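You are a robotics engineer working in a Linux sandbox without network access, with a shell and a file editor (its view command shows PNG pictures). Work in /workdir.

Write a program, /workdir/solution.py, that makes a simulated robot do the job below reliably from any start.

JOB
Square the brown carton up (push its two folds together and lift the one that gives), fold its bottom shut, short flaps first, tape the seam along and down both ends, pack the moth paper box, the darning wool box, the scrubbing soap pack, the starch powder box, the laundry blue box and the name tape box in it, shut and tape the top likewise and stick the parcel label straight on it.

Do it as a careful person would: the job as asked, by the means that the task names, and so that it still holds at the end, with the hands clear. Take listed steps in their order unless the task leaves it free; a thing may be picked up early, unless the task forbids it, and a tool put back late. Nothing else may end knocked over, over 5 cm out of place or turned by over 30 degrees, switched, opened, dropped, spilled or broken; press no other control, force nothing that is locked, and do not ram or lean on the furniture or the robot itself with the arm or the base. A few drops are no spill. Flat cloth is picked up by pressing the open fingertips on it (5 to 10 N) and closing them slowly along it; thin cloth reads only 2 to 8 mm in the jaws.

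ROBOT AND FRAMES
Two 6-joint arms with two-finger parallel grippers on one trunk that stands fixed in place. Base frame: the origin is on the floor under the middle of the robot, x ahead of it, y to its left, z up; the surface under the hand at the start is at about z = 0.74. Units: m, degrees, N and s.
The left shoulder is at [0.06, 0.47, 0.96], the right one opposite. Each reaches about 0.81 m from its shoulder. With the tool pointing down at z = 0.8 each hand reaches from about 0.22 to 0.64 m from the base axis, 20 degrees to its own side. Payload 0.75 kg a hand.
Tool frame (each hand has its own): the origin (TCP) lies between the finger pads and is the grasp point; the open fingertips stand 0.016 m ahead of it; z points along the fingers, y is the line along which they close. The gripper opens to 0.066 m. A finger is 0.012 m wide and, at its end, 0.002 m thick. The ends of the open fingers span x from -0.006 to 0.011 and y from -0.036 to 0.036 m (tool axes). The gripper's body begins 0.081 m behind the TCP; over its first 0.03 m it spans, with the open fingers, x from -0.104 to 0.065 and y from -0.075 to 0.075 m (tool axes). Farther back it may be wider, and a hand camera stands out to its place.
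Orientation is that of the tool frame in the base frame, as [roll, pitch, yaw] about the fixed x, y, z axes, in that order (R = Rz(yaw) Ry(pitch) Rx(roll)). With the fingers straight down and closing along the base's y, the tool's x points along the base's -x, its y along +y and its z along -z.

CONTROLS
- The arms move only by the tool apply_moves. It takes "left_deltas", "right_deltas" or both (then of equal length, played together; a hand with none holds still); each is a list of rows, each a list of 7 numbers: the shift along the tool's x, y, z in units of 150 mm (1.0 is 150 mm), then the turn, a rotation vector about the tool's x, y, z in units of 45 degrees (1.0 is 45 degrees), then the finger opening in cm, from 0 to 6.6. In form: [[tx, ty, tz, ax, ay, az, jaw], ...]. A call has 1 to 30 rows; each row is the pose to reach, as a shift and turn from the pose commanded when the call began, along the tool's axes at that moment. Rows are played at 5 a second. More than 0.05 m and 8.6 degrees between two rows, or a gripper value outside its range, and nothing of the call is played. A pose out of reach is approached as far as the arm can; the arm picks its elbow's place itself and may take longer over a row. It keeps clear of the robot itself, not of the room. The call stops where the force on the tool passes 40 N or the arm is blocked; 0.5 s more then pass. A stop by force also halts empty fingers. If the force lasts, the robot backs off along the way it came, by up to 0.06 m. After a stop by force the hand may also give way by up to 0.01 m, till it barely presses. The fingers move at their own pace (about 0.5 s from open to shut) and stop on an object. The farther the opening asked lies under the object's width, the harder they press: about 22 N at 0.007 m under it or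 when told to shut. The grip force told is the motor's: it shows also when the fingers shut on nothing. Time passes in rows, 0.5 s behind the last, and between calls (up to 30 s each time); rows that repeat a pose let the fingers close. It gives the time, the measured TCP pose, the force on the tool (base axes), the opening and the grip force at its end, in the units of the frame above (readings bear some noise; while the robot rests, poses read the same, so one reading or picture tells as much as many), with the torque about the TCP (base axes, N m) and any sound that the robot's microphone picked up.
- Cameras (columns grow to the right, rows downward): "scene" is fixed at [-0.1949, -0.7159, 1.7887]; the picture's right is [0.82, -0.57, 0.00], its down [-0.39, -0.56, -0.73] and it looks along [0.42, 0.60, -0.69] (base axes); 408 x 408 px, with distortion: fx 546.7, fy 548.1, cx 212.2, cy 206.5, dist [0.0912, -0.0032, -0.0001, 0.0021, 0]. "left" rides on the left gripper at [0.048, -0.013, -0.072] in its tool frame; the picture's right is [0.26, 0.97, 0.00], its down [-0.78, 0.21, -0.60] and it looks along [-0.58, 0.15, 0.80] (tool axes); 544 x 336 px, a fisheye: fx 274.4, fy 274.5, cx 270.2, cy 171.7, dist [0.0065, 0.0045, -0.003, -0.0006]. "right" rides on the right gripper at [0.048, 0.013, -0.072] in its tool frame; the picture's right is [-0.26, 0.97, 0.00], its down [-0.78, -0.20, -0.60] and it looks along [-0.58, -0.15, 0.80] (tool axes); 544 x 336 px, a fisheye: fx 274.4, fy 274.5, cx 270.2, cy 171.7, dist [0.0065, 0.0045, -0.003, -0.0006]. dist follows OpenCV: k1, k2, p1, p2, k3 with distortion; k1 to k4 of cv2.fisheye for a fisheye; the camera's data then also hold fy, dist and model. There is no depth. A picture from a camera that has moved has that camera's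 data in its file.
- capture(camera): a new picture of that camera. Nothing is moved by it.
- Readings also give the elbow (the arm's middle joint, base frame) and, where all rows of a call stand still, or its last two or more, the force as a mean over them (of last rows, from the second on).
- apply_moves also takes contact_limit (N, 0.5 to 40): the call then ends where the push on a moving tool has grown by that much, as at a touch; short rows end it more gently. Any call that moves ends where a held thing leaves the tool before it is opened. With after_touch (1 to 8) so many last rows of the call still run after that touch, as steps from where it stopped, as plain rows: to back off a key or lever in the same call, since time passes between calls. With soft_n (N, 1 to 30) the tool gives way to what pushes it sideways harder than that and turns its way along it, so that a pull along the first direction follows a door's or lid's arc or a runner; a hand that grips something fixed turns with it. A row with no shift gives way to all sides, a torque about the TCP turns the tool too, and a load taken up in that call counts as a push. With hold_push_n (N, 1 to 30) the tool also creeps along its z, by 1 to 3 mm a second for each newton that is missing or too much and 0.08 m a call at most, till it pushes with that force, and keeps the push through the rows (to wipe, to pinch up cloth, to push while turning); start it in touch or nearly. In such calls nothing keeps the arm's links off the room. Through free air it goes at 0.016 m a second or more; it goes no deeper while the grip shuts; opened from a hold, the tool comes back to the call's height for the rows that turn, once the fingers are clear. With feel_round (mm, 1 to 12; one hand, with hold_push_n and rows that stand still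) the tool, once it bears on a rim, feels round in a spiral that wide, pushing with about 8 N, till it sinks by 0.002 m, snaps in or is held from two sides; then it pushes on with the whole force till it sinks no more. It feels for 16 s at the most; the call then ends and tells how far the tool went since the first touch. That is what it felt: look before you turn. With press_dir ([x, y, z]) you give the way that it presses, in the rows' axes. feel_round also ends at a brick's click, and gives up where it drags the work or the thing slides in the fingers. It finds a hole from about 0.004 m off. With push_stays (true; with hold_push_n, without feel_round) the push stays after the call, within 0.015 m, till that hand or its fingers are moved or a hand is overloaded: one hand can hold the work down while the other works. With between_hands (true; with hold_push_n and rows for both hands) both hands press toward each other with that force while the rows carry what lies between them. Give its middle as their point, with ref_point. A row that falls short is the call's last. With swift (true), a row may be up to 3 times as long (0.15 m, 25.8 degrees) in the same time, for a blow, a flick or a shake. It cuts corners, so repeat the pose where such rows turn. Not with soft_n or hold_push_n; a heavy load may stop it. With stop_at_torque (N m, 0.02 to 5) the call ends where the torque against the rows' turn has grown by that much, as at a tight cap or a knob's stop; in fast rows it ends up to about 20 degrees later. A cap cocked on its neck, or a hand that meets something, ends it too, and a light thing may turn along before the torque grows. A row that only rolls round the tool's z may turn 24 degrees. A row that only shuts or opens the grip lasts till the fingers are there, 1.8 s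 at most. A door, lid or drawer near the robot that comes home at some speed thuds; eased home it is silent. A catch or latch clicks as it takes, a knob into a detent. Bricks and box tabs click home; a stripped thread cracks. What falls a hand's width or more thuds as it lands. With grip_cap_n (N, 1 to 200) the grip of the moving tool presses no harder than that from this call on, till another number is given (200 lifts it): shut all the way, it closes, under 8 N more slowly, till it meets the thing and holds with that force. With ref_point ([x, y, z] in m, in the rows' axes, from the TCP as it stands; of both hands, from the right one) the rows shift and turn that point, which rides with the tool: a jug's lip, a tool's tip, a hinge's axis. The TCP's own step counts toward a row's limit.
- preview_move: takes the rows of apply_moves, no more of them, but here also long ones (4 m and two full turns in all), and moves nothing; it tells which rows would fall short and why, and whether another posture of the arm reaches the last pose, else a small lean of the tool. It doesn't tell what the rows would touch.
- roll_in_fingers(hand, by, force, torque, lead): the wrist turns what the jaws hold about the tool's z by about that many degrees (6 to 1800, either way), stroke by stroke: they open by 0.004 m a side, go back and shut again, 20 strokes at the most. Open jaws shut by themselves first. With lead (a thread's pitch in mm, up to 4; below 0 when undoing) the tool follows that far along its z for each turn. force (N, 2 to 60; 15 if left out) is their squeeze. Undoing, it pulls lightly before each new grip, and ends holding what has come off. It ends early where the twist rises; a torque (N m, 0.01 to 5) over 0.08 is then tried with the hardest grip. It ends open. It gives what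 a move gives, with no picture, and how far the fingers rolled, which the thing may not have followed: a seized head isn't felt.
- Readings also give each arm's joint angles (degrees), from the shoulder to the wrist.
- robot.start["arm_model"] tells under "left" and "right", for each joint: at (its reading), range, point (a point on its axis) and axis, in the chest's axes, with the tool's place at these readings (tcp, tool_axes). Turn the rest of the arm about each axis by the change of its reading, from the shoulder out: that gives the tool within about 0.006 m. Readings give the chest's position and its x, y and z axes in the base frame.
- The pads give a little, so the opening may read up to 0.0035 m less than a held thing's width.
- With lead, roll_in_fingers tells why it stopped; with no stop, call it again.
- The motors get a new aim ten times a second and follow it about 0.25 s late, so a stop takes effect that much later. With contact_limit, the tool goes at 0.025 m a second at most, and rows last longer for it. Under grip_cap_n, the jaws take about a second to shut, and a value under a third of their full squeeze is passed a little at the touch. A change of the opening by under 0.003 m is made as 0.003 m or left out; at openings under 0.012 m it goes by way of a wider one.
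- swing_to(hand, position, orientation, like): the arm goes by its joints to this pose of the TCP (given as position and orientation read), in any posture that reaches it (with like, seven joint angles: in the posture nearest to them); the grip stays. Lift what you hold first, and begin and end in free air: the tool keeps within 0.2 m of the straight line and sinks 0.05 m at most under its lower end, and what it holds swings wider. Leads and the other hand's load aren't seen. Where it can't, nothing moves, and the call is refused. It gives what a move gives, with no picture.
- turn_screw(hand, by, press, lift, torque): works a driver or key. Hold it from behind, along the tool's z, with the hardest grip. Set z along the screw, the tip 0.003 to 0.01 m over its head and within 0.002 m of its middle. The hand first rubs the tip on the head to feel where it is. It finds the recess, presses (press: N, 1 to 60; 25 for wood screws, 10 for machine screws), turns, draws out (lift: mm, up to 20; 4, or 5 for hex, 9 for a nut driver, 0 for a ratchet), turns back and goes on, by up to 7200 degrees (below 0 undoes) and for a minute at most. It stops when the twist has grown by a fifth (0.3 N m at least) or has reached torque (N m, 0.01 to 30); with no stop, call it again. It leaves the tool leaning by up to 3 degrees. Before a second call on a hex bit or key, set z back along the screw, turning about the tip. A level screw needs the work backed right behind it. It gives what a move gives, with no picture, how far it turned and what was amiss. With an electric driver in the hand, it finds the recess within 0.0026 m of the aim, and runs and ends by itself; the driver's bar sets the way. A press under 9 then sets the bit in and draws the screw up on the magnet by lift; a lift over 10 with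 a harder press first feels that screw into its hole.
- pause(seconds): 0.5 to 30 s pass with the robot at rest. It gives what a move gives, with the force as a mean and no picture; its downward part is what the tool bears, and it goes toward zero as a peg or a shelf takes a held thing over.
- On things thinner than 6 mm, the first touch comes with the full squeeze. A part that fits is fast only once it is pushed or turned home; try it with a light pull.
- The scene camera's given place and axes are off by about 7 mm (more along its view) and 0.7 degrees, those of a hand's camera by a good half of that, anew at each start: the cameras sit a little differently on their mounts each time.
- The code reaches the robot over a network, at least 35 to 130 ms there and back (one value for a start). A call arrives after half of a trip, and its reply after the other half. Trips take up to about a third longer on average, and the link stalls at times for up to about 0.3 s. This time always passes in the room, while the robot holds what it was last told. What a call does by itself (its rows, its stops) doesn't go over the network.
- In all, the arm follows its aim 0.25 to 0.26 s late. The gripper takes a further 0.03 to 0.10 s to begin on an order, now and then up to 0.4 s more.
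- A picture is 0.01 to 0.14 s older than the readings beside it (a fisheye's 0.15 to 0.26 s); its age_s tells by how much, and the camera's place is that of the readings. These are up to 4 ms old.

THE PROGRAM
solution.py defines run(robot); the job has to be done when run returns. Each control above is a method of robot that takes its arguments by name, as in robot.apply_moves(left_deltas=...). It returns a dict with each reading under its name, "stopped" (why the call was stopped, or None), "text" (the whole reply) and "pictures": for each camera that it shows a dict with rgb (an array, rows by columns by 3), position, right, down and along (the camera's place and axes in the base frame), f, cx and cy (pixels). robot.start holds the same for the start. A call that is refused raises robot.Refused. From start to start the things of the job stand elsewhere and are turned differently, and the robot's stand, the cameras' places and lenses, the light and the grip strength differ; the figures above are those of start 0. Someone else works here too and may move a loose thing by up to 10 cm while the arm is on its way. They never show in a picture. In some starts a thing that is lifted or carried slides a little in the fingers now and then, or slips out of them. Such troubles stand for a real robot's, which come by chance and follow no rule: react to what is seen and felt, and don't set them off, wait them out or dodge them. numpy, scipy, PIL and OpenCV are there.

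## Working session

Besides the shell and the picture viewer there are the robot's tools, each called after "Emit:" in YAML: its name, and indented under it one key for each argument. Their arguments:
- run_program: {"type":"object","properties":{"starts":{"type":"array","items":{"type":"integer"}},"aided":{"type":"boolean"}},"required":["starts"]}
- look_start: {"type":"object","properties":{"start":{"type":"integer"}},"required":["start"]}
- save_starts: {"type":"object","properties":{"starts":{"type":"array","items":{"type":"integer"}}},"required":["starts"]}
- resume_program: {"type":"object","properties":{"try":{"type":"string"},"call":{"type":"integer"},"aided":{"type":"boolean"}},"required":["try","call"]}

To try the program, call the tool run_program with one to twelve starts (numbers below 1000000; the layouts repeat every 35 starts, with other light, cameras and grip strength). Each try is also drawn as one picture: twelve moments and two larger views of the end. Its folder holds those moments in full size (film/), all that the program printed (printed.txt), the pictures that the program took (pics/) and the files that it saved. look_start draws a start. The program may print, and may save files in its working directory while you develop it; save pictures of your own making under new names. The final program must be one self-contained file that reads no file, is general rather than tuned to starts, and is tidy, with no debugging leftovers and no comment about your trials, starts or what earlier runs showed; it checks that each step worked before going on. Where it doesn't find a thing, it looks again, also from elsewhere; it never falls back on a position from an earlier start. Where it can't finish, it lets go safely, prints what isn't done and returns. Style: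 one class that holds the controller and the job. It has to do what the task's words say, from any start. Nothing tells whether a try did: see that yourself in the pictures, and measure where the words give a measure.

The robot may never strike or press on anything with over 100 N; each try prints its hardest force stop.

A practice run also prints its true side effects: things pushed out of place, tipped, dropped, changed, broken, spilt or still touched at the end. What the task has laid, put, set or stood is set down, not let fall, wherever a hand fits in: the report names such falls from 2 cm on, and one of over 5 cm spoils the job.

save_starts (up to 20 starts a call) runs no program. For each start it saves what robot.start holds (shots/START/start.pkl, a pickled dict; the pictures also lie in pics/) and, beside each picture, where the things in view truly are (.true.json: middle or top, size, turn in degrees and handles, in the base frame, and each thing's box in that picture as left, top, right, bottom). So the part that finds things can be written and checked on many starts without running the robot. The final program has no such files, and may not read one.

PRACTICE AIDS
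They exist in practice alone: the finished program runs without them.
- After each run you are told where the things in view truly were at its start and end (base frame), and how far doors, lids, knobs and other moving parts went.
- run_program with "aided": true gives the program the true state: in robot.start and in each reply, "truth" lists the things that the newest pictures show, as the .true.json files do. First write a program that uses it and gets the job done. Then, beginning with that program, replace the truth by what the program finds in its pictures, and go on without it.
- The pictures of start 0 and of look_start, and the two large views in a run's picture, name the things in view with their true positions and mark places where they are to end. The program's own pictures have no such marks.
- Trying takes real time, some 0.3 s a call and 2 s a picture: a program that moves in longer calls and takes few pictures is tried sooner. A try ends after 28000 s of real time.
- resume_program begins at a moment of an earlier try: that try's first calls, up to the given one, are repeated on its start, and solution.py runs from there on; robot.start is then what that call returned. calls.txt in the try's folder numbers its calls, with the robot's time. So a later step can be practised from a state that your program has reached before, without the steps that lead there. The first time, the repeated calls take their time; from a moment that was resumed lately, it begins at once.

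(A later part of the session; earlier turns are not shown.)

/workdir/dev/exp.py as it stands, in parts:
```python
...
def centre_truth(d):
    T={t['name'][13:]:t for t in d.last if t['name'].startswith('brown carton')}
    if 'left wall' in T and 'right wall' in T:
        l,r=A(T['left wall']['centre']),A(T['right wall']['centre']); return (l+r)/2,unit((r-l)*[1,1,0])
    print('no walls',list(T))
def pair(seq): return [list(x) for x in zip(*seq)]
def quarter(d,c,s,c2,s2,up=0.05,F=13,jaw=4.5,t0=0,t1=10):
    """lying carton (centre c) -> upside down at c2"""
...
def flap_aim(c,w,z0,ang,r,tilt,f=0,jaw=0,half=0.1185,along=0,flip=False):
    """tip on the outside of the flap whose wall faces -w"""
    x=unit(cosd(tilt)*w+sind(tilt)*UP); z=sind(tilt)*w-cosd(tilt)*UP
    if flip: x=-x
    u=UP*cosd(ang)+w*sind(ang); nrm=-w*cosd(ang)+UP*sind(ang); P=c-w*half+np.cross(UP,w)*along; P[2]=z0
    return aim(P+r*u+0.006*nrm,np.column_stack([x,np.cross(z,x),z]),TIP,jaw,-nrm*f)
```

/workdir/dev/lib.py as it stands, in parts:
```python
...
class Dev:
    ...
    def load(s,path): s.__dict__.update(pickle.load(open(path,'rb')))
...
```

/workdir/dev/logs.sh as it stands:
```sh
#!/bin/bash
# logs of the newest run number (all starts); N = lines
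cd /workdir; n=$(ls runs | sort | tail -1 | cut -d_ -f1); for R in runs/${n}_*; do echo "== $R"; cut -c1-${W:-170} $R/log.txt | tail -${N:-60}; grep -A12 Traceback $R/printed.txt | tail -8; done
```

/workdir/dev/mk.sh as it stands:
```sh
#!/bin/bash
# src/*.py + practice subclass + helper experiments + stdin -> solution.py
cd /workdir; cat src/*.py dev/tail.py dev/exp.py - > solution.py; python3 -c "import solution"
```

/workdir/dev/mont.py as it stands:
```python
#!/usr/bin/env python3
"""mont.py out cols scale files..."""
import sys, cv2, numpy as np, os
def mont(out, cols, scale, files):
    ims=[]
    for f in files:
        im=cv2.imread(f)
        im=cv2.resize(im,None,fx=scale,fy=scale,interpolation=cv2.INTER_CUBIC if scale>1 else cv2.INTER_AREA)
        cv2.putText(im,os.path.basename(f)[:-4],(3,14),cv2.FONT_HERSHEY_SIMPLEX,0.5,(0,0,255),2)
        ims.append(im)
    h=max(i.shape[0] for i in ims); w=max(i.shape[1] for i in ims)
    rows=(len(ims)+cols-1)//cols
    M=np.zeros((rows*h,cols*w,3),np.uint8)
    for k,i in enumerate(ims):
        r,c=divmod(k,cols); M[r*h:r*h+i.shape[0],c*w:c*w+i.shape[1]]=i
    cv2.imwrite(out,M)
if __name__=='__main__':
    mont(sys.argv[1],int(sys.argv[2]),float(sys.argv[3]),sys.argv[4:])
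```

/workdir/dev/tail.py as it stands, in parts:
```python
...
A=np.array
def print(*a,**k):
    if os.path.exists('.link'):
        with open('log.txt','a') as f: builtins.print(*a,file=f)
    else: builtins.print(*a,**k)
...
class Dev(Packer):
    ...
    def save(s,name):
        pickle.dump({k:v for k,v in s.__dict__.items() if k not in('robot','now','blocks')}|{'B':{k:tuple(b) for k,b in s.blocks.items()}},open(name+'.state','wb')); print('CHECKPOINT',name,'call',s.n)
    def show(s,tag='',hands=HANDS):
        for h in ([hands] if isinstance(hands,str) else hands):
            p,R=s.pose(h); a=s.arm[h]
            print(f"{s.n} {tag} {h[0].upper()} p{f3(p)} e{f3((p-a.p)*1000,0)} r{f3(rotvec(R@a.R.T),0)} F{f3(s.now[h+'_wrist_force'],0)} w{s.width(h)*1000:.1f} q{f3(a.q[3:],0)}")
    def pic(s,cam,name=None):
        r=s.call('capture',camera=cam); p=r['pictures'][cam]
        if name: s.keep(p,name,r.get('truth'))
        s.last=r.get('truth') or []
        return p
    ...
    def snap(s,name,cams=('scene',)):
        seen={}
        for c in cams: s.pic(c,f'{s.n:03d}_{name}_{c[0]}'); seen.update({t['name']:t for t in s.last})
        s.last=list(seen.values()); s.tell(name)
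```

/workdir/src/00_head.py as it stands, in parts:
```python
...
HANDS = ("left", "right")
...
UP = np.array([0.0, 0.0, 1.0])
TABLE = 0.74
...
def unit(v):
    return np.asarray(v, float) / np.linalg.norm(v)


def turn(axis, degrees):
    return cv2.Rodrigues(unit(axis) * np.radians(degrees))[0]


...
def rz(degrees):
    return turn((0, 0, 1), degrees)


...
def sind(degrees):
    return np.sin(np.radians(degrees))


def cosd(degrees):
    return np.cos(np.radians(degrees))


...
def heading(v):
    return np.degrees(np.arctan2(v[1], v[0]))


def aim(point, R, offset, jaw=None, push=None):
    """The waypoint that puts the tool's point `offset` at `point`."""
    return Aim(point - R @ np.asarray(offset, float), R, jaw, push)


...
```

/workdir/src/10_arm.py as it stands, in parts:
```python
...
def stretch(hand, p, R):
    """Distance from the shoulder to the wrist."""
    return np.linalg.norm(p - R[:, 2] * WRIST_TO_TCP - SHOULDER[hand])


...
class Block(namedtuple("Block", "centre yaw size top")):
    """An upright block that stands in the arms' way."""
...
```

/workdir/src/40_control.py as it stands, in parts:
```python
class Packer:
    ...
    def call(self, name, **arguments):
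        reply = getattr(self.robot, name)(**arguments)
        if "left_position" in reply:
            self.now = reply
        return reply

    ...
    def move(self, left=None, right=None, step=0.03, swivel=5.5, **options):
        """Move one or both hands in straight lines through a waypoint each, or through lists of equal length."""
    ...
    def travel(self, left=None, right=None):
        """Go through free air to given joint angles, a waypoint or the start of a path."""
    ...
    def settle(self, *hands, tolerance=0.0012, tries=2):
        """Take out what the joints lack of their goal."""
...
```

Emit:
resume_program:
  try: "031_start5"
  call: 54
  aided: true

```text
start 5: the program ran to its end; ended at 164 s after 37 calls; force stops 0; side effects: none; picture: runs/040_start5/film.png
truly, at the start (base frame, m): brown carton middle [0.403, 0.074, 0.742], turned -79.0 degrees; moth paper box middle [0.477, 0.498, 0.752], turned 127.0 degrees; brown carton inside top [0.359, 0.066, 0.828], turned -79.0 degrees; darning wool box middle [0.687, 0.393, 0.755], turned 31.0 degrees; scrubbing soap pack middle [0.443, 0.347, 0.757], turned 75.0 degrees; starch powder box middle [0.604, 0.106, 0.759], turned -163.0 degrees; laundry blue box middle [0.366, 0.48, 0.755], turned -98.0 degrees; name tape box middle [0.585, 0.244, 0.753], turned 147.0 degrees; parcel label middle [0.446, -0.499, 0.815], turned -71.0 degrees; brown carton front bottom flap middle [0.311, 0.057, 0.742], turned to 0.0 degrees (shut 90.0, open 0.0); brown carton left bottom flap middle [0.308, 0.092, 0.749], turned to 0.0 degrees (shut 90.0, open 0.0); brown carton back bottom flap middle [0.342, -0.11, 0.752], turned to 0.0 degrees (shut 90.0, open 0.0); brown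 carton left wall middle [0.396, 0.109, 0.749], turned to 2.0 degrees (shut 90.0, open 0.0); brown carton back wall middle [0.434, -0.093, 0.752], turned to 178.0 degrees (shut 90.0, open 0.0); brown carton left top flap middle [0.485, 0.125, 0.749], turned to 0.0 degrees (shut 90.0, open 0.0); brown carton front top flap middle [0.495, 0.092, 0.742], turned to 0.0 degrees (shut 90.0, open 0.0)
truly, at the end (base frame, m): brown carton middle [0.313, 0.009, 0.876], turned -90.0 degrees; moth paper box middle [0.477, 0.498, 0.752], turned 127.0 degrees; brown carton inside top [0.4, 0.009, 0.921], turned -90.0 degrees; darning wool box middle [0.687, 0.393, 0.755], turned 31.0 degrees; scrubbing soap pack middle [0.443, 0.347, 0.757], turned 75.0 degrees; starch powder box middle [0.604, 0.106, 0.759], turned -163.0 degrees; laundry blue box middle [0.366, 0.48, 0.755], turned -98.0 degrees; name tape box middle [0.585, 0.244, 0.753], turned 147.0 degrees; parcel label middle [0.446, -0.499, 0.815], turned -71.0 degrees; brown carton left bottom flap middle [0.399, 0.096, 0.951], turned to 50.4 degrees (shut 90.0, open 0.0); brown carton right bottom flap middle [0.401, -0.079, 0.947], turned to 56.2 degrees (shut 90.0, open 0.0); brown carton right wall middle [0.4, -0.115, 0.876], turned to 88.7 degrees (shut 90.0, open 0.0); brown carton left wall middle [0.4, 0.129, 0.876], turned to 88.7 degrees (shut 90.0, open 0.0); brown carton back bottom flap middle [0.488, 0.005, 0.97], turned to -1.5 degrees (shut 90.0, open 0.0); brown carton front bottom flap middle [0.313, 0.009, 0.97], turned to 0.5 degrees (shut 90.0, open 0.0); brown carton back wall middle [0.487, 0.005, 0.876], turned to 91.3 degrees (shut 90.0, open 0.0)
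truly, parts that move: brown carton front bottom flap turns from 90 (shut) to 0 (open) degrees: 0 at the start, 0 to 0.5 on the way, 0.5 at the end; brown carton left bottom flap turns from 90 (shut) to 0 (open) degrees: 0 at the start, 0 to 99.1 on the way, 50.4 at the end; brown carton back bottom flap turns from 90 (shut) to 0 (open) degrees: 0 at the start, -1.7 to 0 on the way, -1.5 at the end; brown carton left wall turns from 90 (shut) to 0 (open) degrees: 2 at the start, 2 to 93.9 on the way, 88.7 at the end; brown carton back wall turns from 90 (shut) to 0 (open) degrees: 178 at the start, 86.1 to 178 on the way, 91.3 at the end; brown carton left top flap turns from 90 (shut) to 0 (open) degrees: 0 at the start, 0 to 0 on the way, 0 at the end; brown carton front top flap turns from 90 (shut) to 0 (open) degrees: 0 at the start, 0 to 0 on the way, 0 at the end; brown carton back top flap turns from 90 (shut) to 0 (open) degrees: 0 at the start, 0 to 0 on the way, 0 at the end
```

```bash
cd /workdir && W=260 dev/logs.sh; R=$(ls -d runs/* | tail -1); python3 dev/mont.py tmp/m.png 4 0.75 $R/[0-9]*_s.png
```

```text
== runs/040_start5
66 hold L p[0.394 0.135 0.879] e[-3 -3 0] r[-0 0 -0] F[-2 9 2] w45.2 q[-57 -79 -74]
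66 hold R p[0.443 -0.130 0.877] e[-3 6 -1] r[0 0 1] F[0 -10 3] w44.9 q[-84 -85 -53]
   T half C[0.351 -0.004 0.852] yaw-82.0 tilt40 bawa=88 in[0.373 -0.007 0.947] y-82 lebo=-0 leto=-0 lewa=92 ribo=0 rito=0 riwa=92
   T turned C[0.313 -0.003 0.904] yaw-89.0 tilt89 bawa=90 in[0.399 -0.007 0.949] y-89 lebo=-0 leto=-0 lewa=90 ribo=0 rito=0 riwa=90
[('ri', [0.403, -0.122, 0.889]), ('le', [0.397, 0.12, 0.92]), ('ba', [0.487, 0.001, 0.905])]
71 down L p[0.443 0.133 0.881] e[-7 -6 0] r[-0 0 -1] F[-2 12 2] w45.2 q[-81 -71 37]
71 down R p[0.445 -0.136 0.880] e[-5 3 -2] r[-0 0 1] F[-3 -12 0] w45.5 q[-81 -71 37]
   T free C[0.319 0.006 0.876] yaw-89.0 tilt90 babo=0 in[0.406 0.007 0.921] y-89 lebo=-0 leto=0 lewa=88 ribo=0 rito=-0 riwa=88
[('ri', [0.407, -0.117, 0.876]), ('le', [0.405, 0.126, 0.876])]
CHECKPOINT up call 75
   T f45 C[0.319 0.005 0.876] yaw-89.0 tilt90 babo=0 bawa=92 frbo=0 in[0.406 0.006 0.921] y-89 lebo=29 lewa=88 ribo=31 riwa=88
85  L p[0.417 0.113 0.980] e[12 13 1] r[0 -1 1] F[-1 7 1] w0.0 q[18 65 125]
85  R p[0.419 -0.106 0.981] e[12 -15 1] r[-1 -1 -1] F[-2 -8 1] w0.0 q[18 66 125]
   T f90 C[0.316 0.005 0.876] yaw-89.0 tilt90 babo=0 bawa=92 frbo=0 in[0.403 0.006 0.921] y-89 lebo=67 lewa=88 ribo=77 riwa=88
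87  L p[0.413 0.086 0.951] e[8 5 6] r[-1 -1 1] F[2 1 6] w0.0 q[18 61 126]
87  R p[0.416 -0.081 0.951] e[10 -9 5] r[0 -1 -1] F[1 -2 7] w0.0 q[18 62 126]
   T f120 C[0.314 0.009 0.876] yaw-89.0 tilt90 babo=-2 bawa=92 frbo=0 in[0.401 0.010 0.921] y-89 lebo=99 lewa=88 ribo=110 riwa=88
89  L p[0.408 0.085 0.925] e[3 -0 5] r[-1 -1 -0] F[1 -3 4] w0.0 q[19 57 124]
89  R p[0.415 -0.079 0.929] e[9 -3 9] r[1 -2 -0] F[2 2 6] w0.0 q[19 58 124]
   T rel C[0.313 0.009 0.876] yaw-90.0 tilt90 babo=-2 bawa=91 frbo=0 in[0.400 0.009 0.921] y-90 lebo=50 lewa=89 ribo=56 riwa=89
```

View /workdir/tmp/m.png

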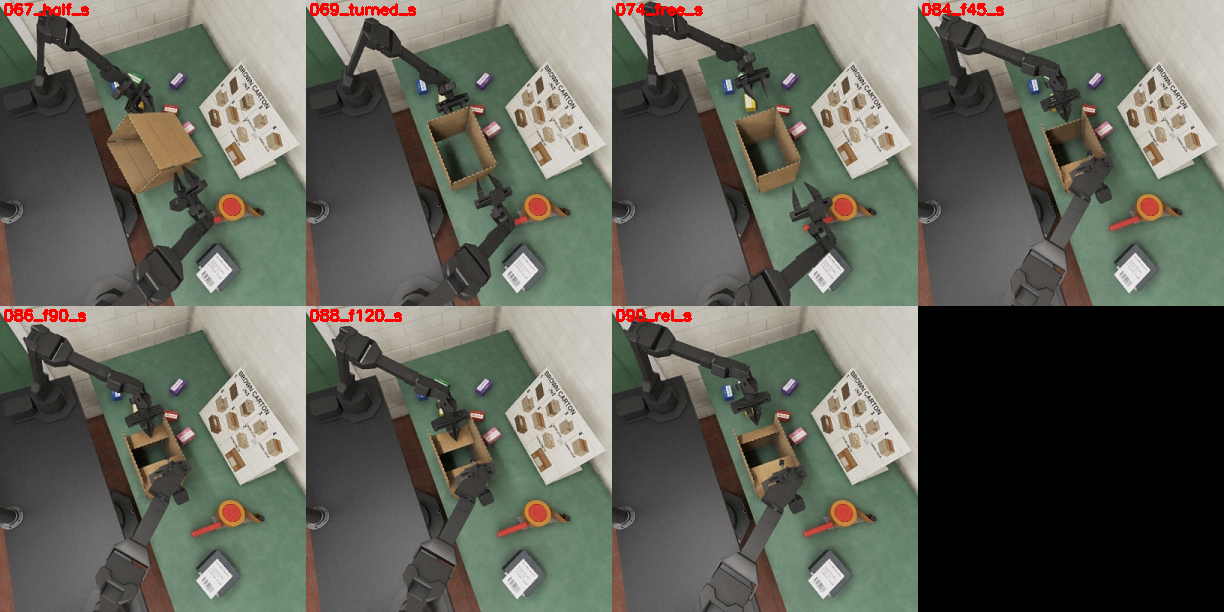

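```bash
cd /workdir && dev/mk.sh <<'E'
def run(robot):
    d=Dev(robot,'040_start5/up'); c,s=centre_truth(d); z0=TABLE+0.186
    both=lambda *a:[flap_aim(c,w,z0,*a) for w in (s,-s)]
    d.travel(*pair([both(-35,0.08,22),both(90,0.05,22)])); d.settle(*HANDS)
    d.move(*pair([both(t,0.06,22,4*(t>0)) for t in range(0,121,15)]),step=0.012); d.snap('f120'); d.show()
    for t in (135,150):
        d.move(*both(t,0.06,15,6),step=0.012); d.snap('f%d'%t); d.show()
    d.call('pause',seconds=10); d.snap('held'); d.show()
    d.move(*pair([both(t,0.06,20) for t in (135,120,105,90,75,60)]),step=0.012); d.snap('rel'); d.call('pause',seconds=10); d.snap('later')
    d.move(*both(0,0.12,22)); d.save('short')
E
```

```text
(no output)
```

Emit:
resume_program:
  try: "040_start5"
  call: 75
  aided: true

```text
start 5: the program ran to its end; ended at 187 s after 21 calls; force stops 0; side effects: none; picture: runs/041_start5/film.png
truly, at the start (base frame, m): brown carton middle [0.403, 0.074, 0.742], turned -79.0 degrees; moth paper box middle [0.477, 0.498, 0.752], turned 127.0 degrees; brown carton inside top [0.359, 0.066, 0.828], turned -79.0 degrees; darning wool box middle [0.687, 0.393, 0.755], turned 31.0 degrees; scrubbing soap pack middle [0.443, 0.347, 0.757], turned 75.0 degrees; starch powder box middle [0.604, 0.106, 0.759], turned -163.0 degrees; laundry blue box middle [0.366, 0.48, 0.755], turned -98.0 degrees; name tape box middle [0.585, 0.244, 0.753], turned 147.0 degrees; parcel label middle [0.446, -0.499, 0.815], turned -71.0 degrees; brown carton front bottom flap middle [0.311, 0.057, 0.742], turned to 0.0 degrees (shut 90.0, open 0.0); brown carton left bottom flap middle [0.308, 0.092, 0.749], turned to 0.0 degrees (shut 90.0, open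 0.0); brown carton back bottom flap middle [0.342, -0.11, 0.752], turned to 0.0 degrees (shut 90.0, open 0.0); brown carton left wall middle [0.396, 0.109, 0.749], turned to 2.0 degrees (shut 90.0, open 0.0); brown carton back wall middle [0.434, -0.093, 0.752], turned to 178.0 degrees (shut 90.0, open 0.0); brown carton left top flap middle [0.485, 0.125, 0.749], turned to 0.0 degrees (shut 90.0, open 0.0); brown carton front top flap middle [0.495, 0.092, 0.742], turned to 0.0 degrees (shut 90.0, open 0.0)
truly, at the end (base frame, m): brown carton middle [0.317, 0.003, 0.876], turned -90.0 degrees; moth paper box middle [0.477, 0.498, 0.752], turned 127.0 degrees; brown carton inside top [0.404, 0.003, 0.921], turned -90.0 degrees; darning wool box middle [0.687, 0.393, 0.755], turned 31.0 degrees; scrubbing soap pack middle [0.443, 0.347, 0.757], turned 75.0 degrees; starch powder box middle [0.604, 0.106, 0.759], turned -163.0 degrees; laundry blue box middle [0.366, 0.48, 0.755], turned -98.0 degrees; name tape box middle [0.585, 0.244, 0.753], turned 147.0 degrees; parcel label middle [0.446, -0.499, 0.815], turned -71.0 degrees; brown carton right bottom flap middle [0.405, -0.076, 0.925], turned to 87.4 degrees (shut 90.0, open 0.0); brown carton left bottom flap middle [0.403, 0.081, 0.927], turned to 84.9 degrees (shut 90.0, open 0.0); brown carton back bottom flap middle [0.491, 0.002, 0.97], turned to 0.0 degrees (shut 90.0, open 0.0); brown carton right wall middle [0.404, -0.119, 0.876], turned to 89.2 degrees (shut 90.0, open 0.0); brown carton front bottom flap middle [0.317, 0.003, 0.97], turned to 0.5 degrees (shut 90.0, open 0.0); brown carton left wall middle [0.403, 0.124, 0.876], turned to 89.2 degrees (shut 90.0, open 0.0); brown carton back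 wall middle [0.491, 0.002, 0.876], turned to 90.8 degrees (shut 90.0, open 0.0)
truly, parts that move: brown carton front bottom flap turns from 90 (shut) to 0 (open) degrees: 0 at the start, 0 to 0.5 on the way, 0.5 at the end; brown carton left bottom flap turns from 90 (shut) to 0 (open) degrees: 0 at the start, 0 to 140.4 on the way, 84.9 at the end; brown carton back bottom flap turns from 90 (shut) to 0 (open) degrees: 0 at the start, 0 to 0 on the way, 0 at the end; brown carton left wall turns from 90 (shut) to 0 (open) degrees: 2 at the start, 2 to 93.9 on the way, 89.2 at the end; brown carton back wall turns from 90 (shut) to 0 (open) degrees: 178 at the start, 86.1 to 178 on the way, 90.8 at the end; brown carton left top flap turns from 90 (shut) to 0 (open) degrees: 0 at the start, 0 to 0 on the way, 0 at the end; brown carton front top flap turns from 90 (shut) to 0 (open) degrees: 0 at the start, 0 to 0 on the way, 0 at the end; brown carton back top flap turns from 90 (shut) to 0 (open) degrees: 0 at the start, 0 to 0 on the way, 0 at the end
```

```bash
cd /workdir && W=260 dev/logs.sh
```

```text
== runs/041_start5
   T f120 C[0.318 0.005 0.876] yaw-90.0 tilt90 babo=0 bawa=91 frbo=0 in[0.404 0.006 0.921] y-90 lebo=109 lewa=89 ribo=120 riwa=89
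85  L p[0.404 0.076 0.913] e[-1 -0 -2] r[-0 -1 -1] F[0 -4 3] w0.0 q[19 56 124]
85  R p[0.409 -0.071 0.914] e[2 -4 -1] r[-0 -0 0] F[1 2 4] w0.0 q[19 57 124]
   T f135 C[0.318 0.005 0.876] yaw-90.0 tilt90 bawa=91 in[0.404 0.006 0.921] y-90 lebo=131 leto=0 lewa=89 ribo=139 rito=-0 riwa=89
87  L p[0.410 0.090 0.901] e[4 7 -2] r[0 -1 -0] F[-2 -0 2] w0.0 q[12 61 130]
87  R p[0.411 -0.080 0.900] e[4 -6 -2] r[-1 -0 -0] F[-1 -1 2] w0.0 q[12 62 130]
   T f150 C[0.317 0.004 0.876] yaw-90.0 tilt90 bawa=91 in[0.403 0.004 0.921] y-90 lebo=140 leto=0 lewa=89 ribo=144 rito=-0 riwa=89
89  L p[0.407 0.096 0.896] e[2 1 4] r[-0 -1 -1] F[2 -8 4] w0.0 q[13 58 128]
89  R p[0.408 -0.085 0.895] e[1 1 3] r[0 -1 0] F[4 10 3] w0.0 q[13 59 128]
   T held C[0.316 0.003 0.876] yaw-90.0 tilt90 bawa=91 in[0.403 0.004 0.921] y-90 lebo=140 leto=0 lewa=89 ribo=145 rito=-0 riwa=89
91  L p[0.406 0.096 0.896] e[1 1 4] r[-0 -1 -1] F[2 -9 2] w0.0 q[13 58 128]
91  R p[0.407 -0.085 0.895] e[0 1 4] r[0 -0 0] F[2 9 2] w0.0 q[13 59 128]
   T rel C[0.317 0.003 0.876] yaw-90.0 tilt90 babo=0 bawa=91 frbo=0 in[0.404 0.003 0.921] y-90 lebo=85 lewa=89 ribo=87 riwa=89
   T later C[0.317 0.003 0.876] yaw-90.0 tilt90 babo=0 bawa=91 frbo=0 in[0.404 0.003 0.921] y-90 lebo=85 lewa=89 ribo=87 riwa=89
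CHECKPOINT short call 96
```

```bash
cd /workdir; ls runs/007_start36 runs/008_start36 runs/009_start36 runs/010_start36 | grep -v json | tr '\n' ' '; grep -n "def gunpose" -A14 dev/lib.py; grep -n "def gunK" -A8 dev/lib.py; sed -n '/^def run/,$p' runs/009_start36/solution.py; sed -n '/^def run/,$p' runs/010_start36/solution.py
```

```text
runs/007_start36: 003_a_s.png 004_a_l.png 005_a_r.png 012_b_s.png 013_b_l.png 014_b_r.png 020_c_s.png 021_c_r.png 023_d4_s.png 025_d8_s.png 027_d14_s.png 029_d22_s.png 031_d30_s.png 033_d40_s.png 034_e_r.png 035_e_l.png 037_f_s.png 039_f_s.png b.state calls.txt e.state film film.png pics printed.txt solution.py  runs/008_start36: 003_a_r.png 006_b_r.png 008_c_r.png 010_d_r.png 011_d_l.png 013_d_r.png calls.txt film film.png lift.state pics printed.txt solution.py  runs/009_start36: 015_a_r.png 017_b_r.png 018_b_l.png 020_c_r.png 022_d_r.png 024_e_r.png 025_e_l.png 027_f_r.png 028_f_l.png 029_f_s.png calls.txt film film.png pics printed.txt solution.py vert.state  runs/010_start36: 032_a_l.png 036_b_l.png 038_c_l.png 040_c_l.png 042_c_l.png 044_c_l.png 046_d_l.png 048_d_l.png 050_d_l.png 052_e_l.png 054_f_l.png 055_f_s.png calls.txt film film.png laid.state pics printed.txt solution.py 196:def gunpose(roller,travel,alpha,b=41,L=0.192):
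197-    """tool pose for a roller centre; alpha = angle of the handle from the travel direction (90 upright)"""
198-    t=unit(travel); up=A([0,0,1.]); a=np.radians(alpha)
199-    u=-(np.cos(a)*t+np.sin(a)*up); v=-np.sin(a)*t+np.cos(a)*up
200-    G=np.column_stack([u,v,np.cross(u,v)]); return A(roller)-u*L,G@gunK(b).T
201-def cframe(t):
202-    """flat carton: centre, s (left->right), e (bottom->top)"""
203-    a=np.radians(t['yaw']); s=A([np.cos(a),np.sin(a),0]); e=A([-s[1],s[0],0]); c=A(t['centre'],float); c[2]=0.74
204-    return c,s,e,Rz(t['yaw']+90)
205-UP=A([0,0,1.])
206-def tip(p,R,off=(0.0025,0,0.016)): return A(p)-R@A(off)
207-def ang(d):
208-    a=[t['now'] if t['now']<90.5 and 'back' not in t['name'] else 180-t['now'] for t in d.last if t['name'].endswith('wall') and 'now' in t]
209-    return a[0] if a else -1
210-def ctrue(d):
194:def gunK(b=41):
195-    b=np.radians(b); u=A([-np.cos(b),0,np.sin(b)]); v=A([0,1.,0]); return np.column_stack([u,v,np.cross(u,v)])
196-def gunpose(roller,travel,alpha,b=41,L=0.192):
197-    """tool pose for a roller centre; alpha = angle of the handle from the travel direction (90 upright)"""
198-    t=unit(travel); up=A([0,0,1.]); a=np.radians(alpha)
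199-    u=-(np.cos(a)*t+np.sin(a)*up); v=-np.sin(a)*t+np.cos(a)*up
200-    G=np.column_stack([u,v,np.cross(u,v)]); return A(roller)-u*L,G@gunK(b).T
201-def cframe(t):
202-    """flat carton: centre, s (left->right), e (bottom->top)"""
def run(robot):
    d=Dev(robot); d.load('/workdir/runs/008_start36/lift.state'); d.r=robot.start
    p,R=d.des['right']
    d.move(right=(p+[0,0,0.03],Ry(-18)@R),turn=3); d.snap('a',['right'])
    d.move(right=(p+[0,0,0.03],Ry(-37)@R),turn=3); d.snap('b',['right','left'])
    d.call('pause',seconds=5); d.show('right'); d.snap('c',['right'])
    d.move(right=(p+[0,0,0.1],R),turn=3); d.snap('d',['right'])
    d.move(right=(p+[-0.02,0.1,0.12],Rz(-70)@R),turn=5); d.snap('e',['right','left'])
    d.move(right=(p+[-0.02,0.22,0.15],Rz(-90)@Ry(50)@Rz(-4)@R),turn=5); d.snap('f',['right','left','scene'])
    d.save('vert')
def run(robot):
    d=Dev(robot); d.load('/workdir/runs/009_start36/vert.state'); d.r=robot.start
    d.swing('left',[0.47,0.04,0.80],framex([0,-0.5,-0.86],[0,0.86,-0.5]))
    T=[-1,0,0]; y=-0.11
    d.move(right=gunpose([0.53,y,0.80],T,80)); d.snap('a',['left'])
    for z in (0.775,0.765,0.755):
        d.move(right=gunpose([0.53,y,z],T,80),step=0.005)
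    d.snap('b',['left'])
    for x in (0.51,0.48,0.45,0.42):
        d.move(right=gunpose([x,y,0.755],T,80),step=0.005); d.snap('c',['left'])
    d.save('laid')
    for a in (100,115,130):
        d.move(right=gunpose([0.42,y,0.76],T,a),step=0.01,turn=3); d.snap('d',['left'])
    d.move(right=gunpose([0.41,y,0.80],T,130),step=0.005,turn=3); d.snap('e',['left'])
    d.move(right=gunpose([0.39,y,0.84],T,130),step=0.005,turn=3); d.snap('f',['left','scene'])
```

```bash
cd /workdir && python3 dev/mont.py tmp/m.png 2 1.3 runs/008_start36/003_a_r.png runs/009_start36/028_f_l.png runs/010_start36/032_a_l.png runs/010_start36/044_c_l.png
```

```text
(no output)
```

View /workdir/tmp/m.png

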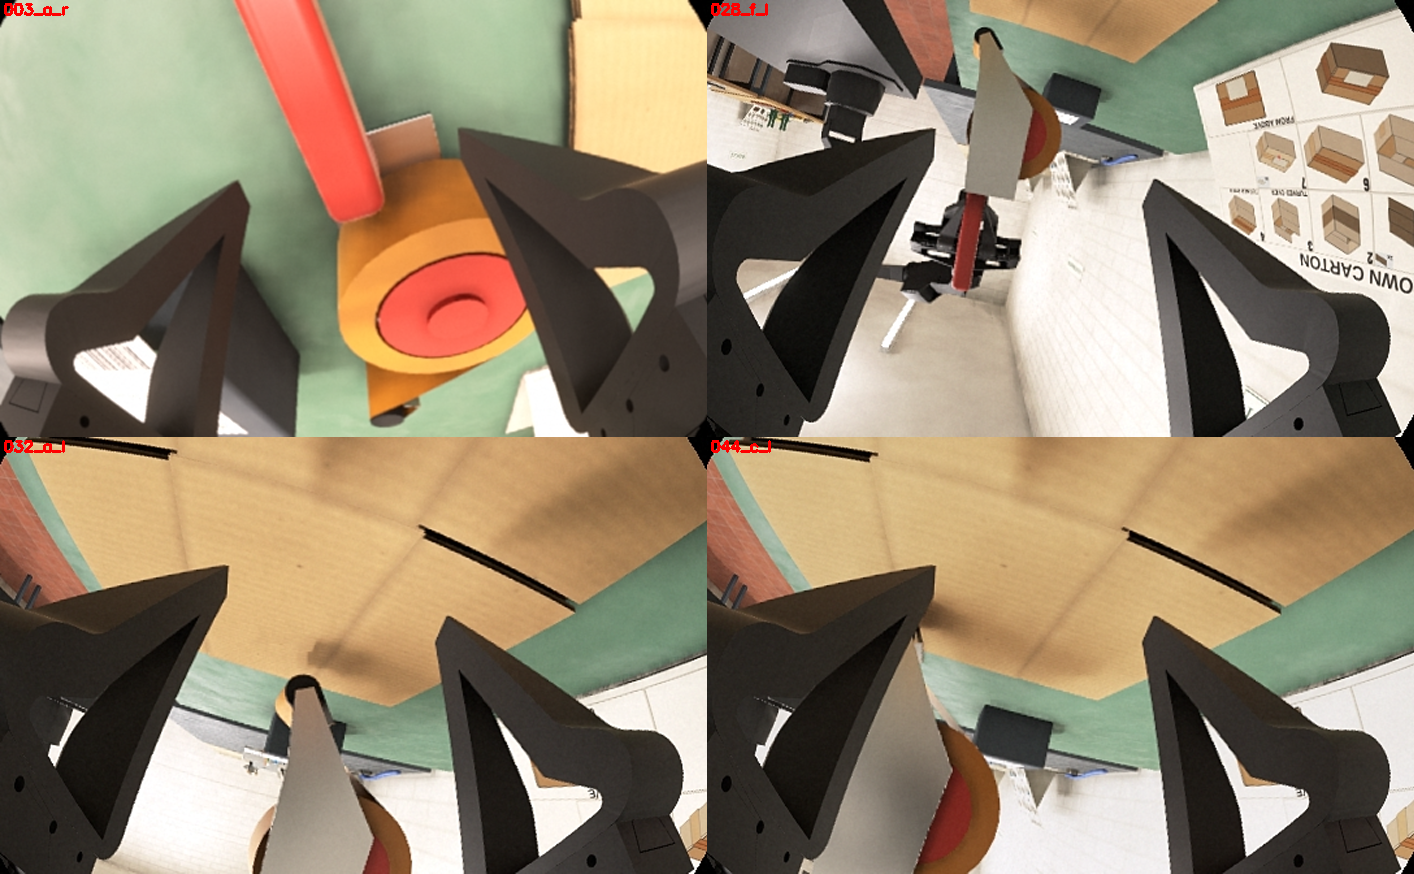

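```bash
cd /workdir && cat >> dev/exp.py <<'E'
def reachable(h,f,limit=0.585):
    """f(lean) -> Aim; the least lean that keeps the wrist within reach"""
    ls=sorted(range(-60,61,5),key=abs)
    ok=[l for l in ls if stretch(h,*f(l)[:2])<limit]
    return ok[0] if ok else min(ls,key=lambda l:stretch(h,*f(l)[:2]))
def flap2(c,w,z0,half,ang,r,tilt,lean=0,f=0,along=0,fork=0):
    """tip on the outside of the flap that folds toward w. fork: open fingers across the flap, sign picks the camera side"""
    t=np.cross(UP,w); x=unit(cosd(tilt)*w+sind(tilt)*UP); z=sind(tilt)*w-cosd(tilt)*UP; R=turn(x,lean)@np.column_stack([x,np.cross(z,x),z]); off=TIP
    if fork: R=R@rz(90*fork); off=(0.0025,0.035*fork,0.016)
    u=UP*cosd(ang)+w*sind(ang); nrm=-w*cosd(ang)+UP*sind(ang); P=c-w*half+t*along; P[2]=z0
    return aim(P+r*u+0.004*nrm,R,off,6.6 if fork else 0,-nrm*f)
def short_flaps(d,c,s,z0,hold=3):
    W=dict(zip(HANDS,(s,-s))); L={h:reachable(h,lambda l:flap2(c,W[h],z0,0.1185,-25,0.075,20,l)) for h in HANDS}; print('lean',L)
    both=lambda a,r,t,f=0,k=1:[flap2(c,W[h],z0,0.1185,a,r,t,L[h]*k,f) for h in HANDS]
    path=[both(t,0.06,20,4*(t>0),1-t/120) for t in range(0,121,15)]+[both(135,0.06,10,5,0),both(152,0.06,3,5,0)]
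    d.travel(*pair([both(-25,0.075,20)]+path)); d.settle(*HANDS); d.move(*pair(path),step=0.012); d.call('pause',seconds=hold); d.snap('over'); d.show()
    d.move(*pair([both(t,0.06,10,0,0) for t in (135,120,105,90,70)]+[both(20,0.13,20)]),step=0.015); d.snap('short')
E
dev/mk.sh <<'E'
def run(robot):
    d=Dev(robot,'031_start5/c'); d.pic('scene'); c,s=centre_truth(d); d.blocks['carton']=Block(c,heading(s),(0.26,0.28),0.92)
    quarter(d,c,s,A([0.36,0.0,0]),rz(-50)[:,0]); c,s=centre_truth(d); z0=TABLE+0.186;  d.blocks['carton']=Block(c,heading(s),(0.25,0.18),1.012); d.save('up')
    short_flaps(d,c,s,z0); d.save('short'); c,s=centre_truth(d); n=np.cross(UP,s)
    Lf=lambda a,r,t,l,f=0:flap2(c,-n,z0,0.0835,a,r,t,l,f,-0.04,1); Rf=lambda a,r,t,f=0:flap2(c,n,z0,0.0835,a,r,t,0,f,-0.03)
    l=reachable('left',lambda l:Lf(-25,0.075,25,l)); print('lean',l)
    path=[(Lf(a,0.055,25-a*0.1,l,6*(a>0)),Rf(a,0.055,35,6*(a>0))) for a in range(0,91,15)]
    d.travel(*pair([(Lf(-30,0.12,25,l),Rf(-30,0.08,35))]+path)); d.settle(*HANDS)
    for k in (slice(0,3),slice(3,5),slice(5,7)):
        d.move(*pair(path[k]),step=0.012); d.snap('long'); d.show()
    d.save('long')
E
```

```text
(no output)
```

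Emit:
resume_program:
  try: "031_start5"
  call: 54
  aided: true

```text
start 5: the program ran to its end; ended at 192 s after 46 calls; force stops 2, the hardest at 42 N; side effects: post carton is still touched; post carton back bottom is still touched; post carton front bottom is still touched; picture: runs/042_start5/film.png
truly, at the start (base frame, m): brown carton middle [0.403, 0.074, 0.742], turned -79.0 degrees; moth paper box middle [0.477, 0.498, 0.752], turned 127.0 degrees; brown carton inside top [0.359, 0.066, 0.828], turned -79.0 degrees; darning wool box middle [0.687, 0.393, 0.755], turned 31.0 degrees; scrubbing soap pack middle [0.443, 0.347, 0.757], turned 75.0 degrees; starch powder box middle [0.604, 0.106, 0.759], turned -163.0 degrees; laundry blue box middle [0.366, 0.48, 0.755], turned -98.0 degrees; name tape box middle [0.585, 0.244, 0.753], turned 147.0 degrees; parcel label middle [0.446, -0.499, 0.815], turned -71.0 degrees; brown carton front bottom flap middle [0.311, 0.057, 0.742], turned to 0.0 degrees (shut 90.0, open 0.0); brown carton left bottom flap middle [0.308, 0.092, 0.749], turned to 0.0 degrees (shut 90.0, open 0.0); brown carton back bottom flap middle [0.342, -0.11, 0.752], turned to 0.0 degrees (shut 90.0, open 0.0); brown carton left wall middle [0.396, 0.109, 0.749], turned to 2.0 degrees (shut 90.0, open 0.0); brown carton back wall middle [0.434, -0.093, 0.752], turned to 178.0 degrees (shut 90.0, open 0.0); brown carton left top flap middle [0.485, 0.125, 0.749], turned to 0.0 degrees (shut 90.0, open 0.0); brown carton front top flap middle [0.495, 0.092, 0.742], turned to 0.0 degrees (shut 90.0, open 0.0)
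truly, at the end (base frame, m): brown carton middle [0.389, 0.114, 0.876], turned -71.0 degrees; moth paper box middle [0.477, 0.498, 0.752], turned 127.0 degrees; brown carton inside top [0.471, 0.142, 0.921], turned -71.0 degrees; darning wool box middle [0.687, 0.393, 0.755], turned 31.0 degrees; scrubbing soap pack middle [0.443, 0.347, 0.757], turned 75.0 degrees; starch powder box middle [0.61, 0.108, 0.759], turned -161.0 degrees; laundry blue box middle [0.366, 0.48, 0.755], turned -98.0 degrees; name tape box middle [0.585, 0.244, 0.753], turned 147.0 degrees; parcel label middle [0.446, -0.499, 0.815], turned -71.0 degrees; brown carton front bottom flap middle [0.39, 0.114, 0.97], turned to 1.6 degrees (shut 90.0, open 0.0); brown carton left bottom flap middle [0.436, 0.237, 0.966], turned to 0.6 degrees (shut 90.0, open 0.0); brown carton back bottom flap middle [0.523, 0.117, 0.94], turned to 72.2 degrees (shut 90.0, open 0.0); brown carton left wall middle [0.436, 0.238, 0.876], turned to 76.4 degrees (shut 90.0, open 0.0); brown carton front top flap middle [0.387, 0.113, 0.783], turned to -2.6 degrees (shut 90.0, open 0.0); brown carton right wall middle [0.514, 0.007, 0.876], turned to 76.4 degrees (shut 90.0, open 0.0); brown carton back wall middle [0.562, 0.131, 0.876], turned to 103.6 degrees (shut 90.0, open 0.0)
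truly, parts that move: brown carton front bottom flap turns from 90 (shut) to 0 (open) degrees: 0 at the start, 0 to 7.3 on the way, 1.6 at the end; brown carton left bottom flap turns from 90 (shut) to 0 (open) degrees: 0 at the start, 0 to 0.6 on the way, 0.6 at the end; brown carton back bottom flap turns from 90 (shut) to 0 (open) degrees: 0 at the start, 0 to 72.2 on the way, 72.2 at the end; brown carton left wall turns from 90 (shut) to 0 (open) degrees: 2 at the start, 2 to 95.8 on the way, 76.4 at the end; brown carton back wall turns from 90 (shut) to 0 (open) degrees: 178 at the start, 84.2 to 178 on the way, 103.6 at the end; brown carton left top flap turns from 90 (shut) to 0 (open) degrees: 0 at the start, 0 to 0 on the way, 0 at the end; brown carton front top flap turns from 90 (shut) to 0 (open) degrees: 0 at the start, -3.8 to 0.9 on the way, -2.6 at the end; brown carton back top flap turns from 90 (shut) to 0 (open) degrees: 0 at the start, 0 to 0.5 on the way, 0.5 at the end
```

```bash
cd /workdir && W=260 dev/logs.sh; R=$(ls -d runs/* | tail -1); python3 dev/mont.py tmp/m.png 4 0.75 $R/[0-9]*_s.png
```

```text
== runs/042_start5
66 hold L p[0.396 0.134 0.878] e[-1 -4 -0] r[0 0 -0] F[-3 11 2] w45.2 q[-57 -79 -74]
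66 hold R p[0.442 -0.131 0.879] e[-3 6 1] r[0 0 1] F[2 -11 1] w45.2 q[-84 -85 -53]
   T half C[0.341 -0.019 0.850] yaw-67.0 tilt40 bawa=86 in[0.363 -0.015 0.945] y-67 lebo=-0 leto=-0 lewa=94 ribo=0 rito=0 riwa=94
  !! 68 right LIMIT [24 74 26 -103 -104 77] REACH
  >> 69 right hand out of reach, approached as far as the arm can: row 10 (row 10: joint 2 at its end (1 is at the shoulder); short by 0.011 m and 5.0 degrees
   T turned C[0.296 -0.049 0.898] yaw-53.0 tilt85 bawa=88 in[0.364 0.000 0.949] y-53 lebo=-0 leto=-0 lewa=92 ribo=0 rito=0 riwa=92
[('ri', [0.438, -0.091, 0.898]), ('le', [0.29, 0.102, 0.911]), ('ba', [0.431, 0.06, 0.912])]
  !! 70 right LIMIT [24 76 26 -103 -104 75] REACH
  >> 71 right hand out of reach, approached as far as the arm can: row 1 (row 1: joint 2 at its end (1 is at the shoulder); short by 0.007 m and 1.0 degrees)
71 down L p[0.307 0.141 0.890] e[0 0 0] r[0 0 0] F[-5 8 1] w45.2 q[7 -68 -1]
71 down R p[0.479 -0.074 0.900] e[0 0 0] r[0 0 0] F[0 -11 1] w45.5 q[-104 -102 71]
  !! 71 right LIMIT [24 76 26 -103 -104 75] REACH
  >> 72 right hand out of reach, approached as far as the arm can: row 1 (row 1: joint 2 at its end (1 is at the shoulder); short by 0.019 m and 3.0 degrees)
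  !! 72 right LIMIT [21 76 26 -104 -106 75] REACH
  >> 73 right hand out of reach, approached as far as the arm can: row 1 (row 1: joint 2 at its end (1 is at the shoulder); short by 0.008 m and 1.0 degrees)
  !! 73 right LIMIT [19 66 26 -102 -111 84] REACH
  >> 74 right hand out of reach, approached as far as the arm can: row 1 (row 1: joint 2, 5 at its end (1 is at the shoulder); short by 0.01 m and 0.0 degrees
   T free C[0.285 -0.040 0.903] yaw-54.0 tilt86 bawa=84 in[0.356 0.004 0.953] y-54 lebo=-0 leto=-0 lewa=96 ribo=0 rito=0 riwa=96
[('ri', [0.421, -0.082, 0.895]), ('le', [0.28, 0.115, 0.924]), ('ba', [0.416, 0.073, 0.917])]
CHECKPOINT up call 75
lean {'left': 0, 'right': 0}
  !! 77 left LIMIT [0 -25 110 -2 20 -174]
  !! 78 right LIMIT [26 71 33 -103 -103 72]
  !! 81 left LIMIT [60 -8 112 -2 56 -174]
  !! 82 left LIMIT [60 -8 112 -2 56 -174]
  !! 83 left LIMIT [58 22 93 -0 62 -176]
  >> 84 stopped in row 23 (left hand): the force on the tool passed its limit at 41 N (the readings are from after the stop); the commanded pose is now the me
   T over C[0.345 0.094 0.876] yaw-84.0 tilt90 frbo=5 frto=-2 in[0.431 0.104 0.921] y-84 lebo=1 lewa=89 ribo=0 rito=-0 riwa=89
86  L p[0.321 0.077 0.944] e[0 0 0] r[0 0 0] F[-1 -2 2] w0.0 q[-3 59 -176]
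86  R p[0.418 -0.051 0.931] e[-0 0 0] r[0 0 0] F[-0 1 1] w0.0 q[6 78 102]
  !! 86 left LIMIT [58 16 92 -3 59 -176]
  >> 87 stopped in row 6 (left hand): the force on the tool passed its limit at 42 N (the readings are from after the stop); the commanded pose is now the mea
   T short C[0.342 0.094 0.876] yaw-84.0 tilt90 frbo=7 frto=-0 in[0.428 0.103 0.921] y-84 lebo=1 lewa=89 ribo=2 rito=-0 riwa=89
CHECKPOINT short call 88
lean 35
  !! 88 left LIMIT [57 15 94 -3 55 -176] REACH
  !! 92 left REACH
  !! 93 left REACH
  !! 94 left REACH
   T long C[0.376 0.110 0.876] yaw-76.0 tilt90 babo=44 bawa=104 frbo=6 in[0.460 0.131 0.921] y-76 lebo=1 lewa=76 ribo=-10 riwa=76
96  L p[0.452 0.151 1.008] e[-3 -2 5] r[-0 -1 -1] F[7 -2 6] w66.1 q[41 82 -59]
96  R p[0.370 0.060 0.983] e[8 -5 -5] r[-0 -0 -1] F[-7 -7 -0] w0.0 q[148 -79 66]
   T long C[0.383 0.112 0.876] yaw-71.0 tilt90 babo=60 bawa=104 frbo=6 in[0.466 0.139 0.921] y-71 lebo=1 lewa=76 ribo=-17 riwa=76
98  L p[0.439 0.157 0.988] e[6 6 6] r[0 -1 1] F[8 -0 8] w66.1 q[41 74 -63]
98  R p[0.376 0.072 0.963] e[-7 5 -6] r[0 1 1] F[-6 -2 1] w0.0 q[149 -78 64]
   T long C[0.389 0.114 0.876] yaw-71.0 tilt90 babo=72 bawa=104 frbo=2 frto=-2 in[0.471 0.142 0.921] y-71 lebo=1 lewa=76 riwa=76
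100  L p[0.434 0.157 0.970] e[11 7 16] r[-1 -2 2] F[7 2 13] w66.1 q[41 66 -68]
100  R p[0.379 0.075 0.936] e[-13 7 -6] r[-1 0 1] F[-6 -2 7] w0.0 q[148 -74 66]
CHECKPOINT long call 100
```

View /workdir/tmp/m.png

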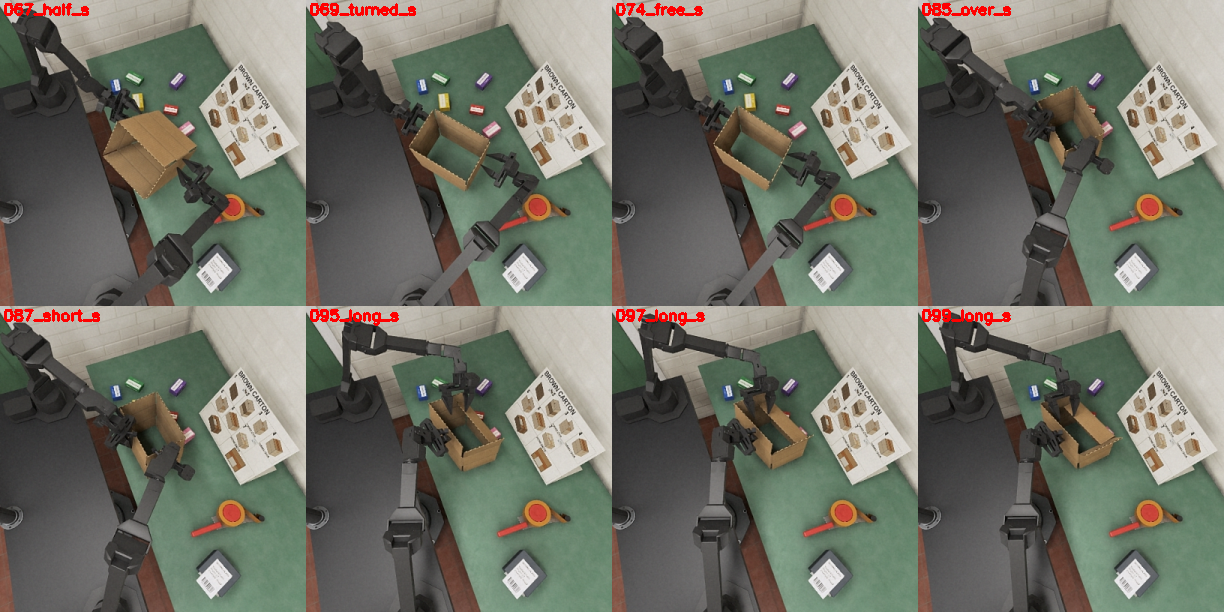

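```bash
cd /workdir; grep -n "def project" -A22 dev/lib.py; grep -n "def rays" -A22 dev/lib.py;  grep -n "def loadpic" -A6 dev/lib.py; cat shots/5/pics/000_scene.json; echo; python3 -c "
import pickle; s=pickle.load(open('/workdir/shots/5/start.pkl','rb')); print([k for k in s]); print({k:(v if k!='rgb' else v.shape) for k,v in s['pictures']['left'].items()})"
```

```text
73:def project(pic,P):
74-    P=np.atleast_2d(P)-pic['position']; C=np.column_stack([P@pic['right'],P@pic['down'],P@pic['along']])
75-    k=pic['dist']
76-    if pic['model']=='fisheye':
77-        r=np.hypot(C[:,0],C[:,1])+1e-12; t=np.arctan2(r,C[:,2]); td=t*(1+k[0]*t**2+k[1]*t**4+k[2]*t**6+k[3]*t**8)
78-        x,y=C[:,0]/r*td,C[:,1]/r*td
79-    else:
80-        a,b=C[:,0]/C[:,2],C[:,1]/C[:,2]; r2=a*a+b*b; g=1+k[0]*r2+k[1]*r2**2+k[4]*r2**3
81-        x=a*g+2*k[2]*a*b+k[3]*(r2+2*a*a); y=b*g+k[2]*(r2+2*b*b)+2*k[3]*a*b
82-    return np.column_stack([pic['f']*x+pic['cx'],pic['fy']*y+pic['cy']])
83-def rays(pic,uv):
84-    uv=np.atleast_2d(uv).astype(float); x=(uv[:,0]-pic['cx'])/pic['f']; y=(uv[:,1]-pic['cy'])/pic['fy']; k=pic['dist']
85-    if pic['model']=='fisheye':
86-        td=np.hypot(x,y)+1e-12; t=td.copy()
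87-        for _ in range(8): t=td/(1+k[0]*t**2+k[1]*t**4+k[2]*t**6+k[3]*t**8)
88-        C=np.column_stack([x/td*np.sin(t),y/td*np.sin(t),np.cos(t)])
89-    else:
90-        a,b=x.copy(),y.copy()
91-        for _ in range(10):
92-            r2=a*a+b*b; g=1+k[0]*r2+k[1]*r2**2+k[4]*r2**3
93-            a,b=(x-2*k[2]*a*b-k[3]*(r2+2*a*a))/g,(y-k[2]*(r2+2*b*b)-2*k[3]*a*b)/g
94-        C=np.column_stack([a,b,np.ones_like(a)]); C/=np.linalg.norm(C,axis=1)[:,None]
95-    return C@np.vstack([pic['right'],pic['down'],pic['along']])
83:def rays(pic,uv):
84-    uv=np.atleast_2d(uv).astype(float); x=(uv[:,0]-pic['cx'])/pic['f']; y=(uv[:,1]-pic['cy'])/pic['fy']; k=pic['dist']
85-    if pic['model']=='fisheye':
86-        td=np.hypot(x,y)+1e-12; t=td.copy()
87-        for _ in range(8): t=td/(1+k[0]*t**2+k[1]*t**4+k[2]*t**6+k[3]*t**8)
88-        C=np.column_stack([x/td*np.sin(t),y/td*np.sin(t),np.cos(t)])
89-    else:
90-        a,b=x.copy(),y.copy()
91-        for _ in range(10):
92-            r2=a*a+b*b; g=1+k[0]*r2+k[1]*r2**2+k[4]*r2**3
93-            a,b=(x-2*k[2]*a*b-k[3]*(r2+2*a*a))/g,(y-k[2]*(r2+2*b*b)-2*k[3]*a*b)/g
94-        C=np.column_stack([a,b,np.ones_like(a)]); C/=np.linalg.norm(C,axis=1)[:,None]
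95-    return C@np.vstack([pic['right'],pic['down'],pic['along']])
96-def onplane(pic,uv,z):
97-    d=rays(pic,uv); return pic['position']+d*((z-pic['position'][2])/d[:,2])[:,None]
98-def loadpic(path):
99-    p=json.load(open(path[:-4]+'.json'))
100-    for k in ['position','right','down','along','dist']: p[k]=A(p[k])
101-    p['rgb']=cv2.imread(path)[:,:,::-1].copy(); return p
102-def f3(v,n=3): return '['+' '.join(f'{x:.{n}f}' for x in v)+']'
103-HANDS=('left','right')
104-class Dev:
105-    def __init__(s,robot):
98:def loadpic(path):
99-    p=json.load(open(path[:-4]+'.json'))
100-    for k in ['position','right','down','along','dist']: p[k]=A(p[k])
101-    p['rgb']=cv2.imread(path)[:,:,::-1].copy(); return p
102-def f3(v,n=3): return '['+' '.join(f'{x:.{n}f}' for x in v)+']'
103-HANDS=('left','right')
104-class Dev:
{"position": [0.2773, -0.3618, 1.8547], "right": [0.9272, -0.3747, 0.0], "down": [-0.3492, -0.8641, -0.3625], "along": [0.1358, 0.3361, -0.932], "f": 322.4, "cx": 212.2, "cy": 206.5, "fy": 323.2, "dist": [0.0912, -0.0032, -0.0001, 0.0021, 0], "model": "radial", "age_s": 0.017}
['stopped', 'text', 'time', 'left_position', 'left_orientation', 'left_wrist_force', 'left_moment', 'left_width', 'left_grip_force', 'left_joint angles', 'left_elbow', 'right_position', 'right_orientation', 'right_wrist_force', 'right_moment', 'right_width', 'right_grip_force', 'right_joint angles', 'right_elbow', 'chest position', 'chest axes', 'pictures', 'arm_model']
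{'position': array([0.2957, 0.3372, 1.0818]), 'right': array([-0.2545,  0.967 ,  0.0112]), 'down': array([0.7867, 0.2003, 0.5839]), 'along': array([ 0.5624,  0.1574, -0.8117]), 'f': 274.4, 'cx': 270.2, 'cy': 171.7, 'fy': 274.5, 'dist': array([ 0.0065,  0.0045, -0.003 , -0.0006]), 'model': 'fisheye', 'age_s': 0.158, 'rgb': (336, 544, 3)}
```

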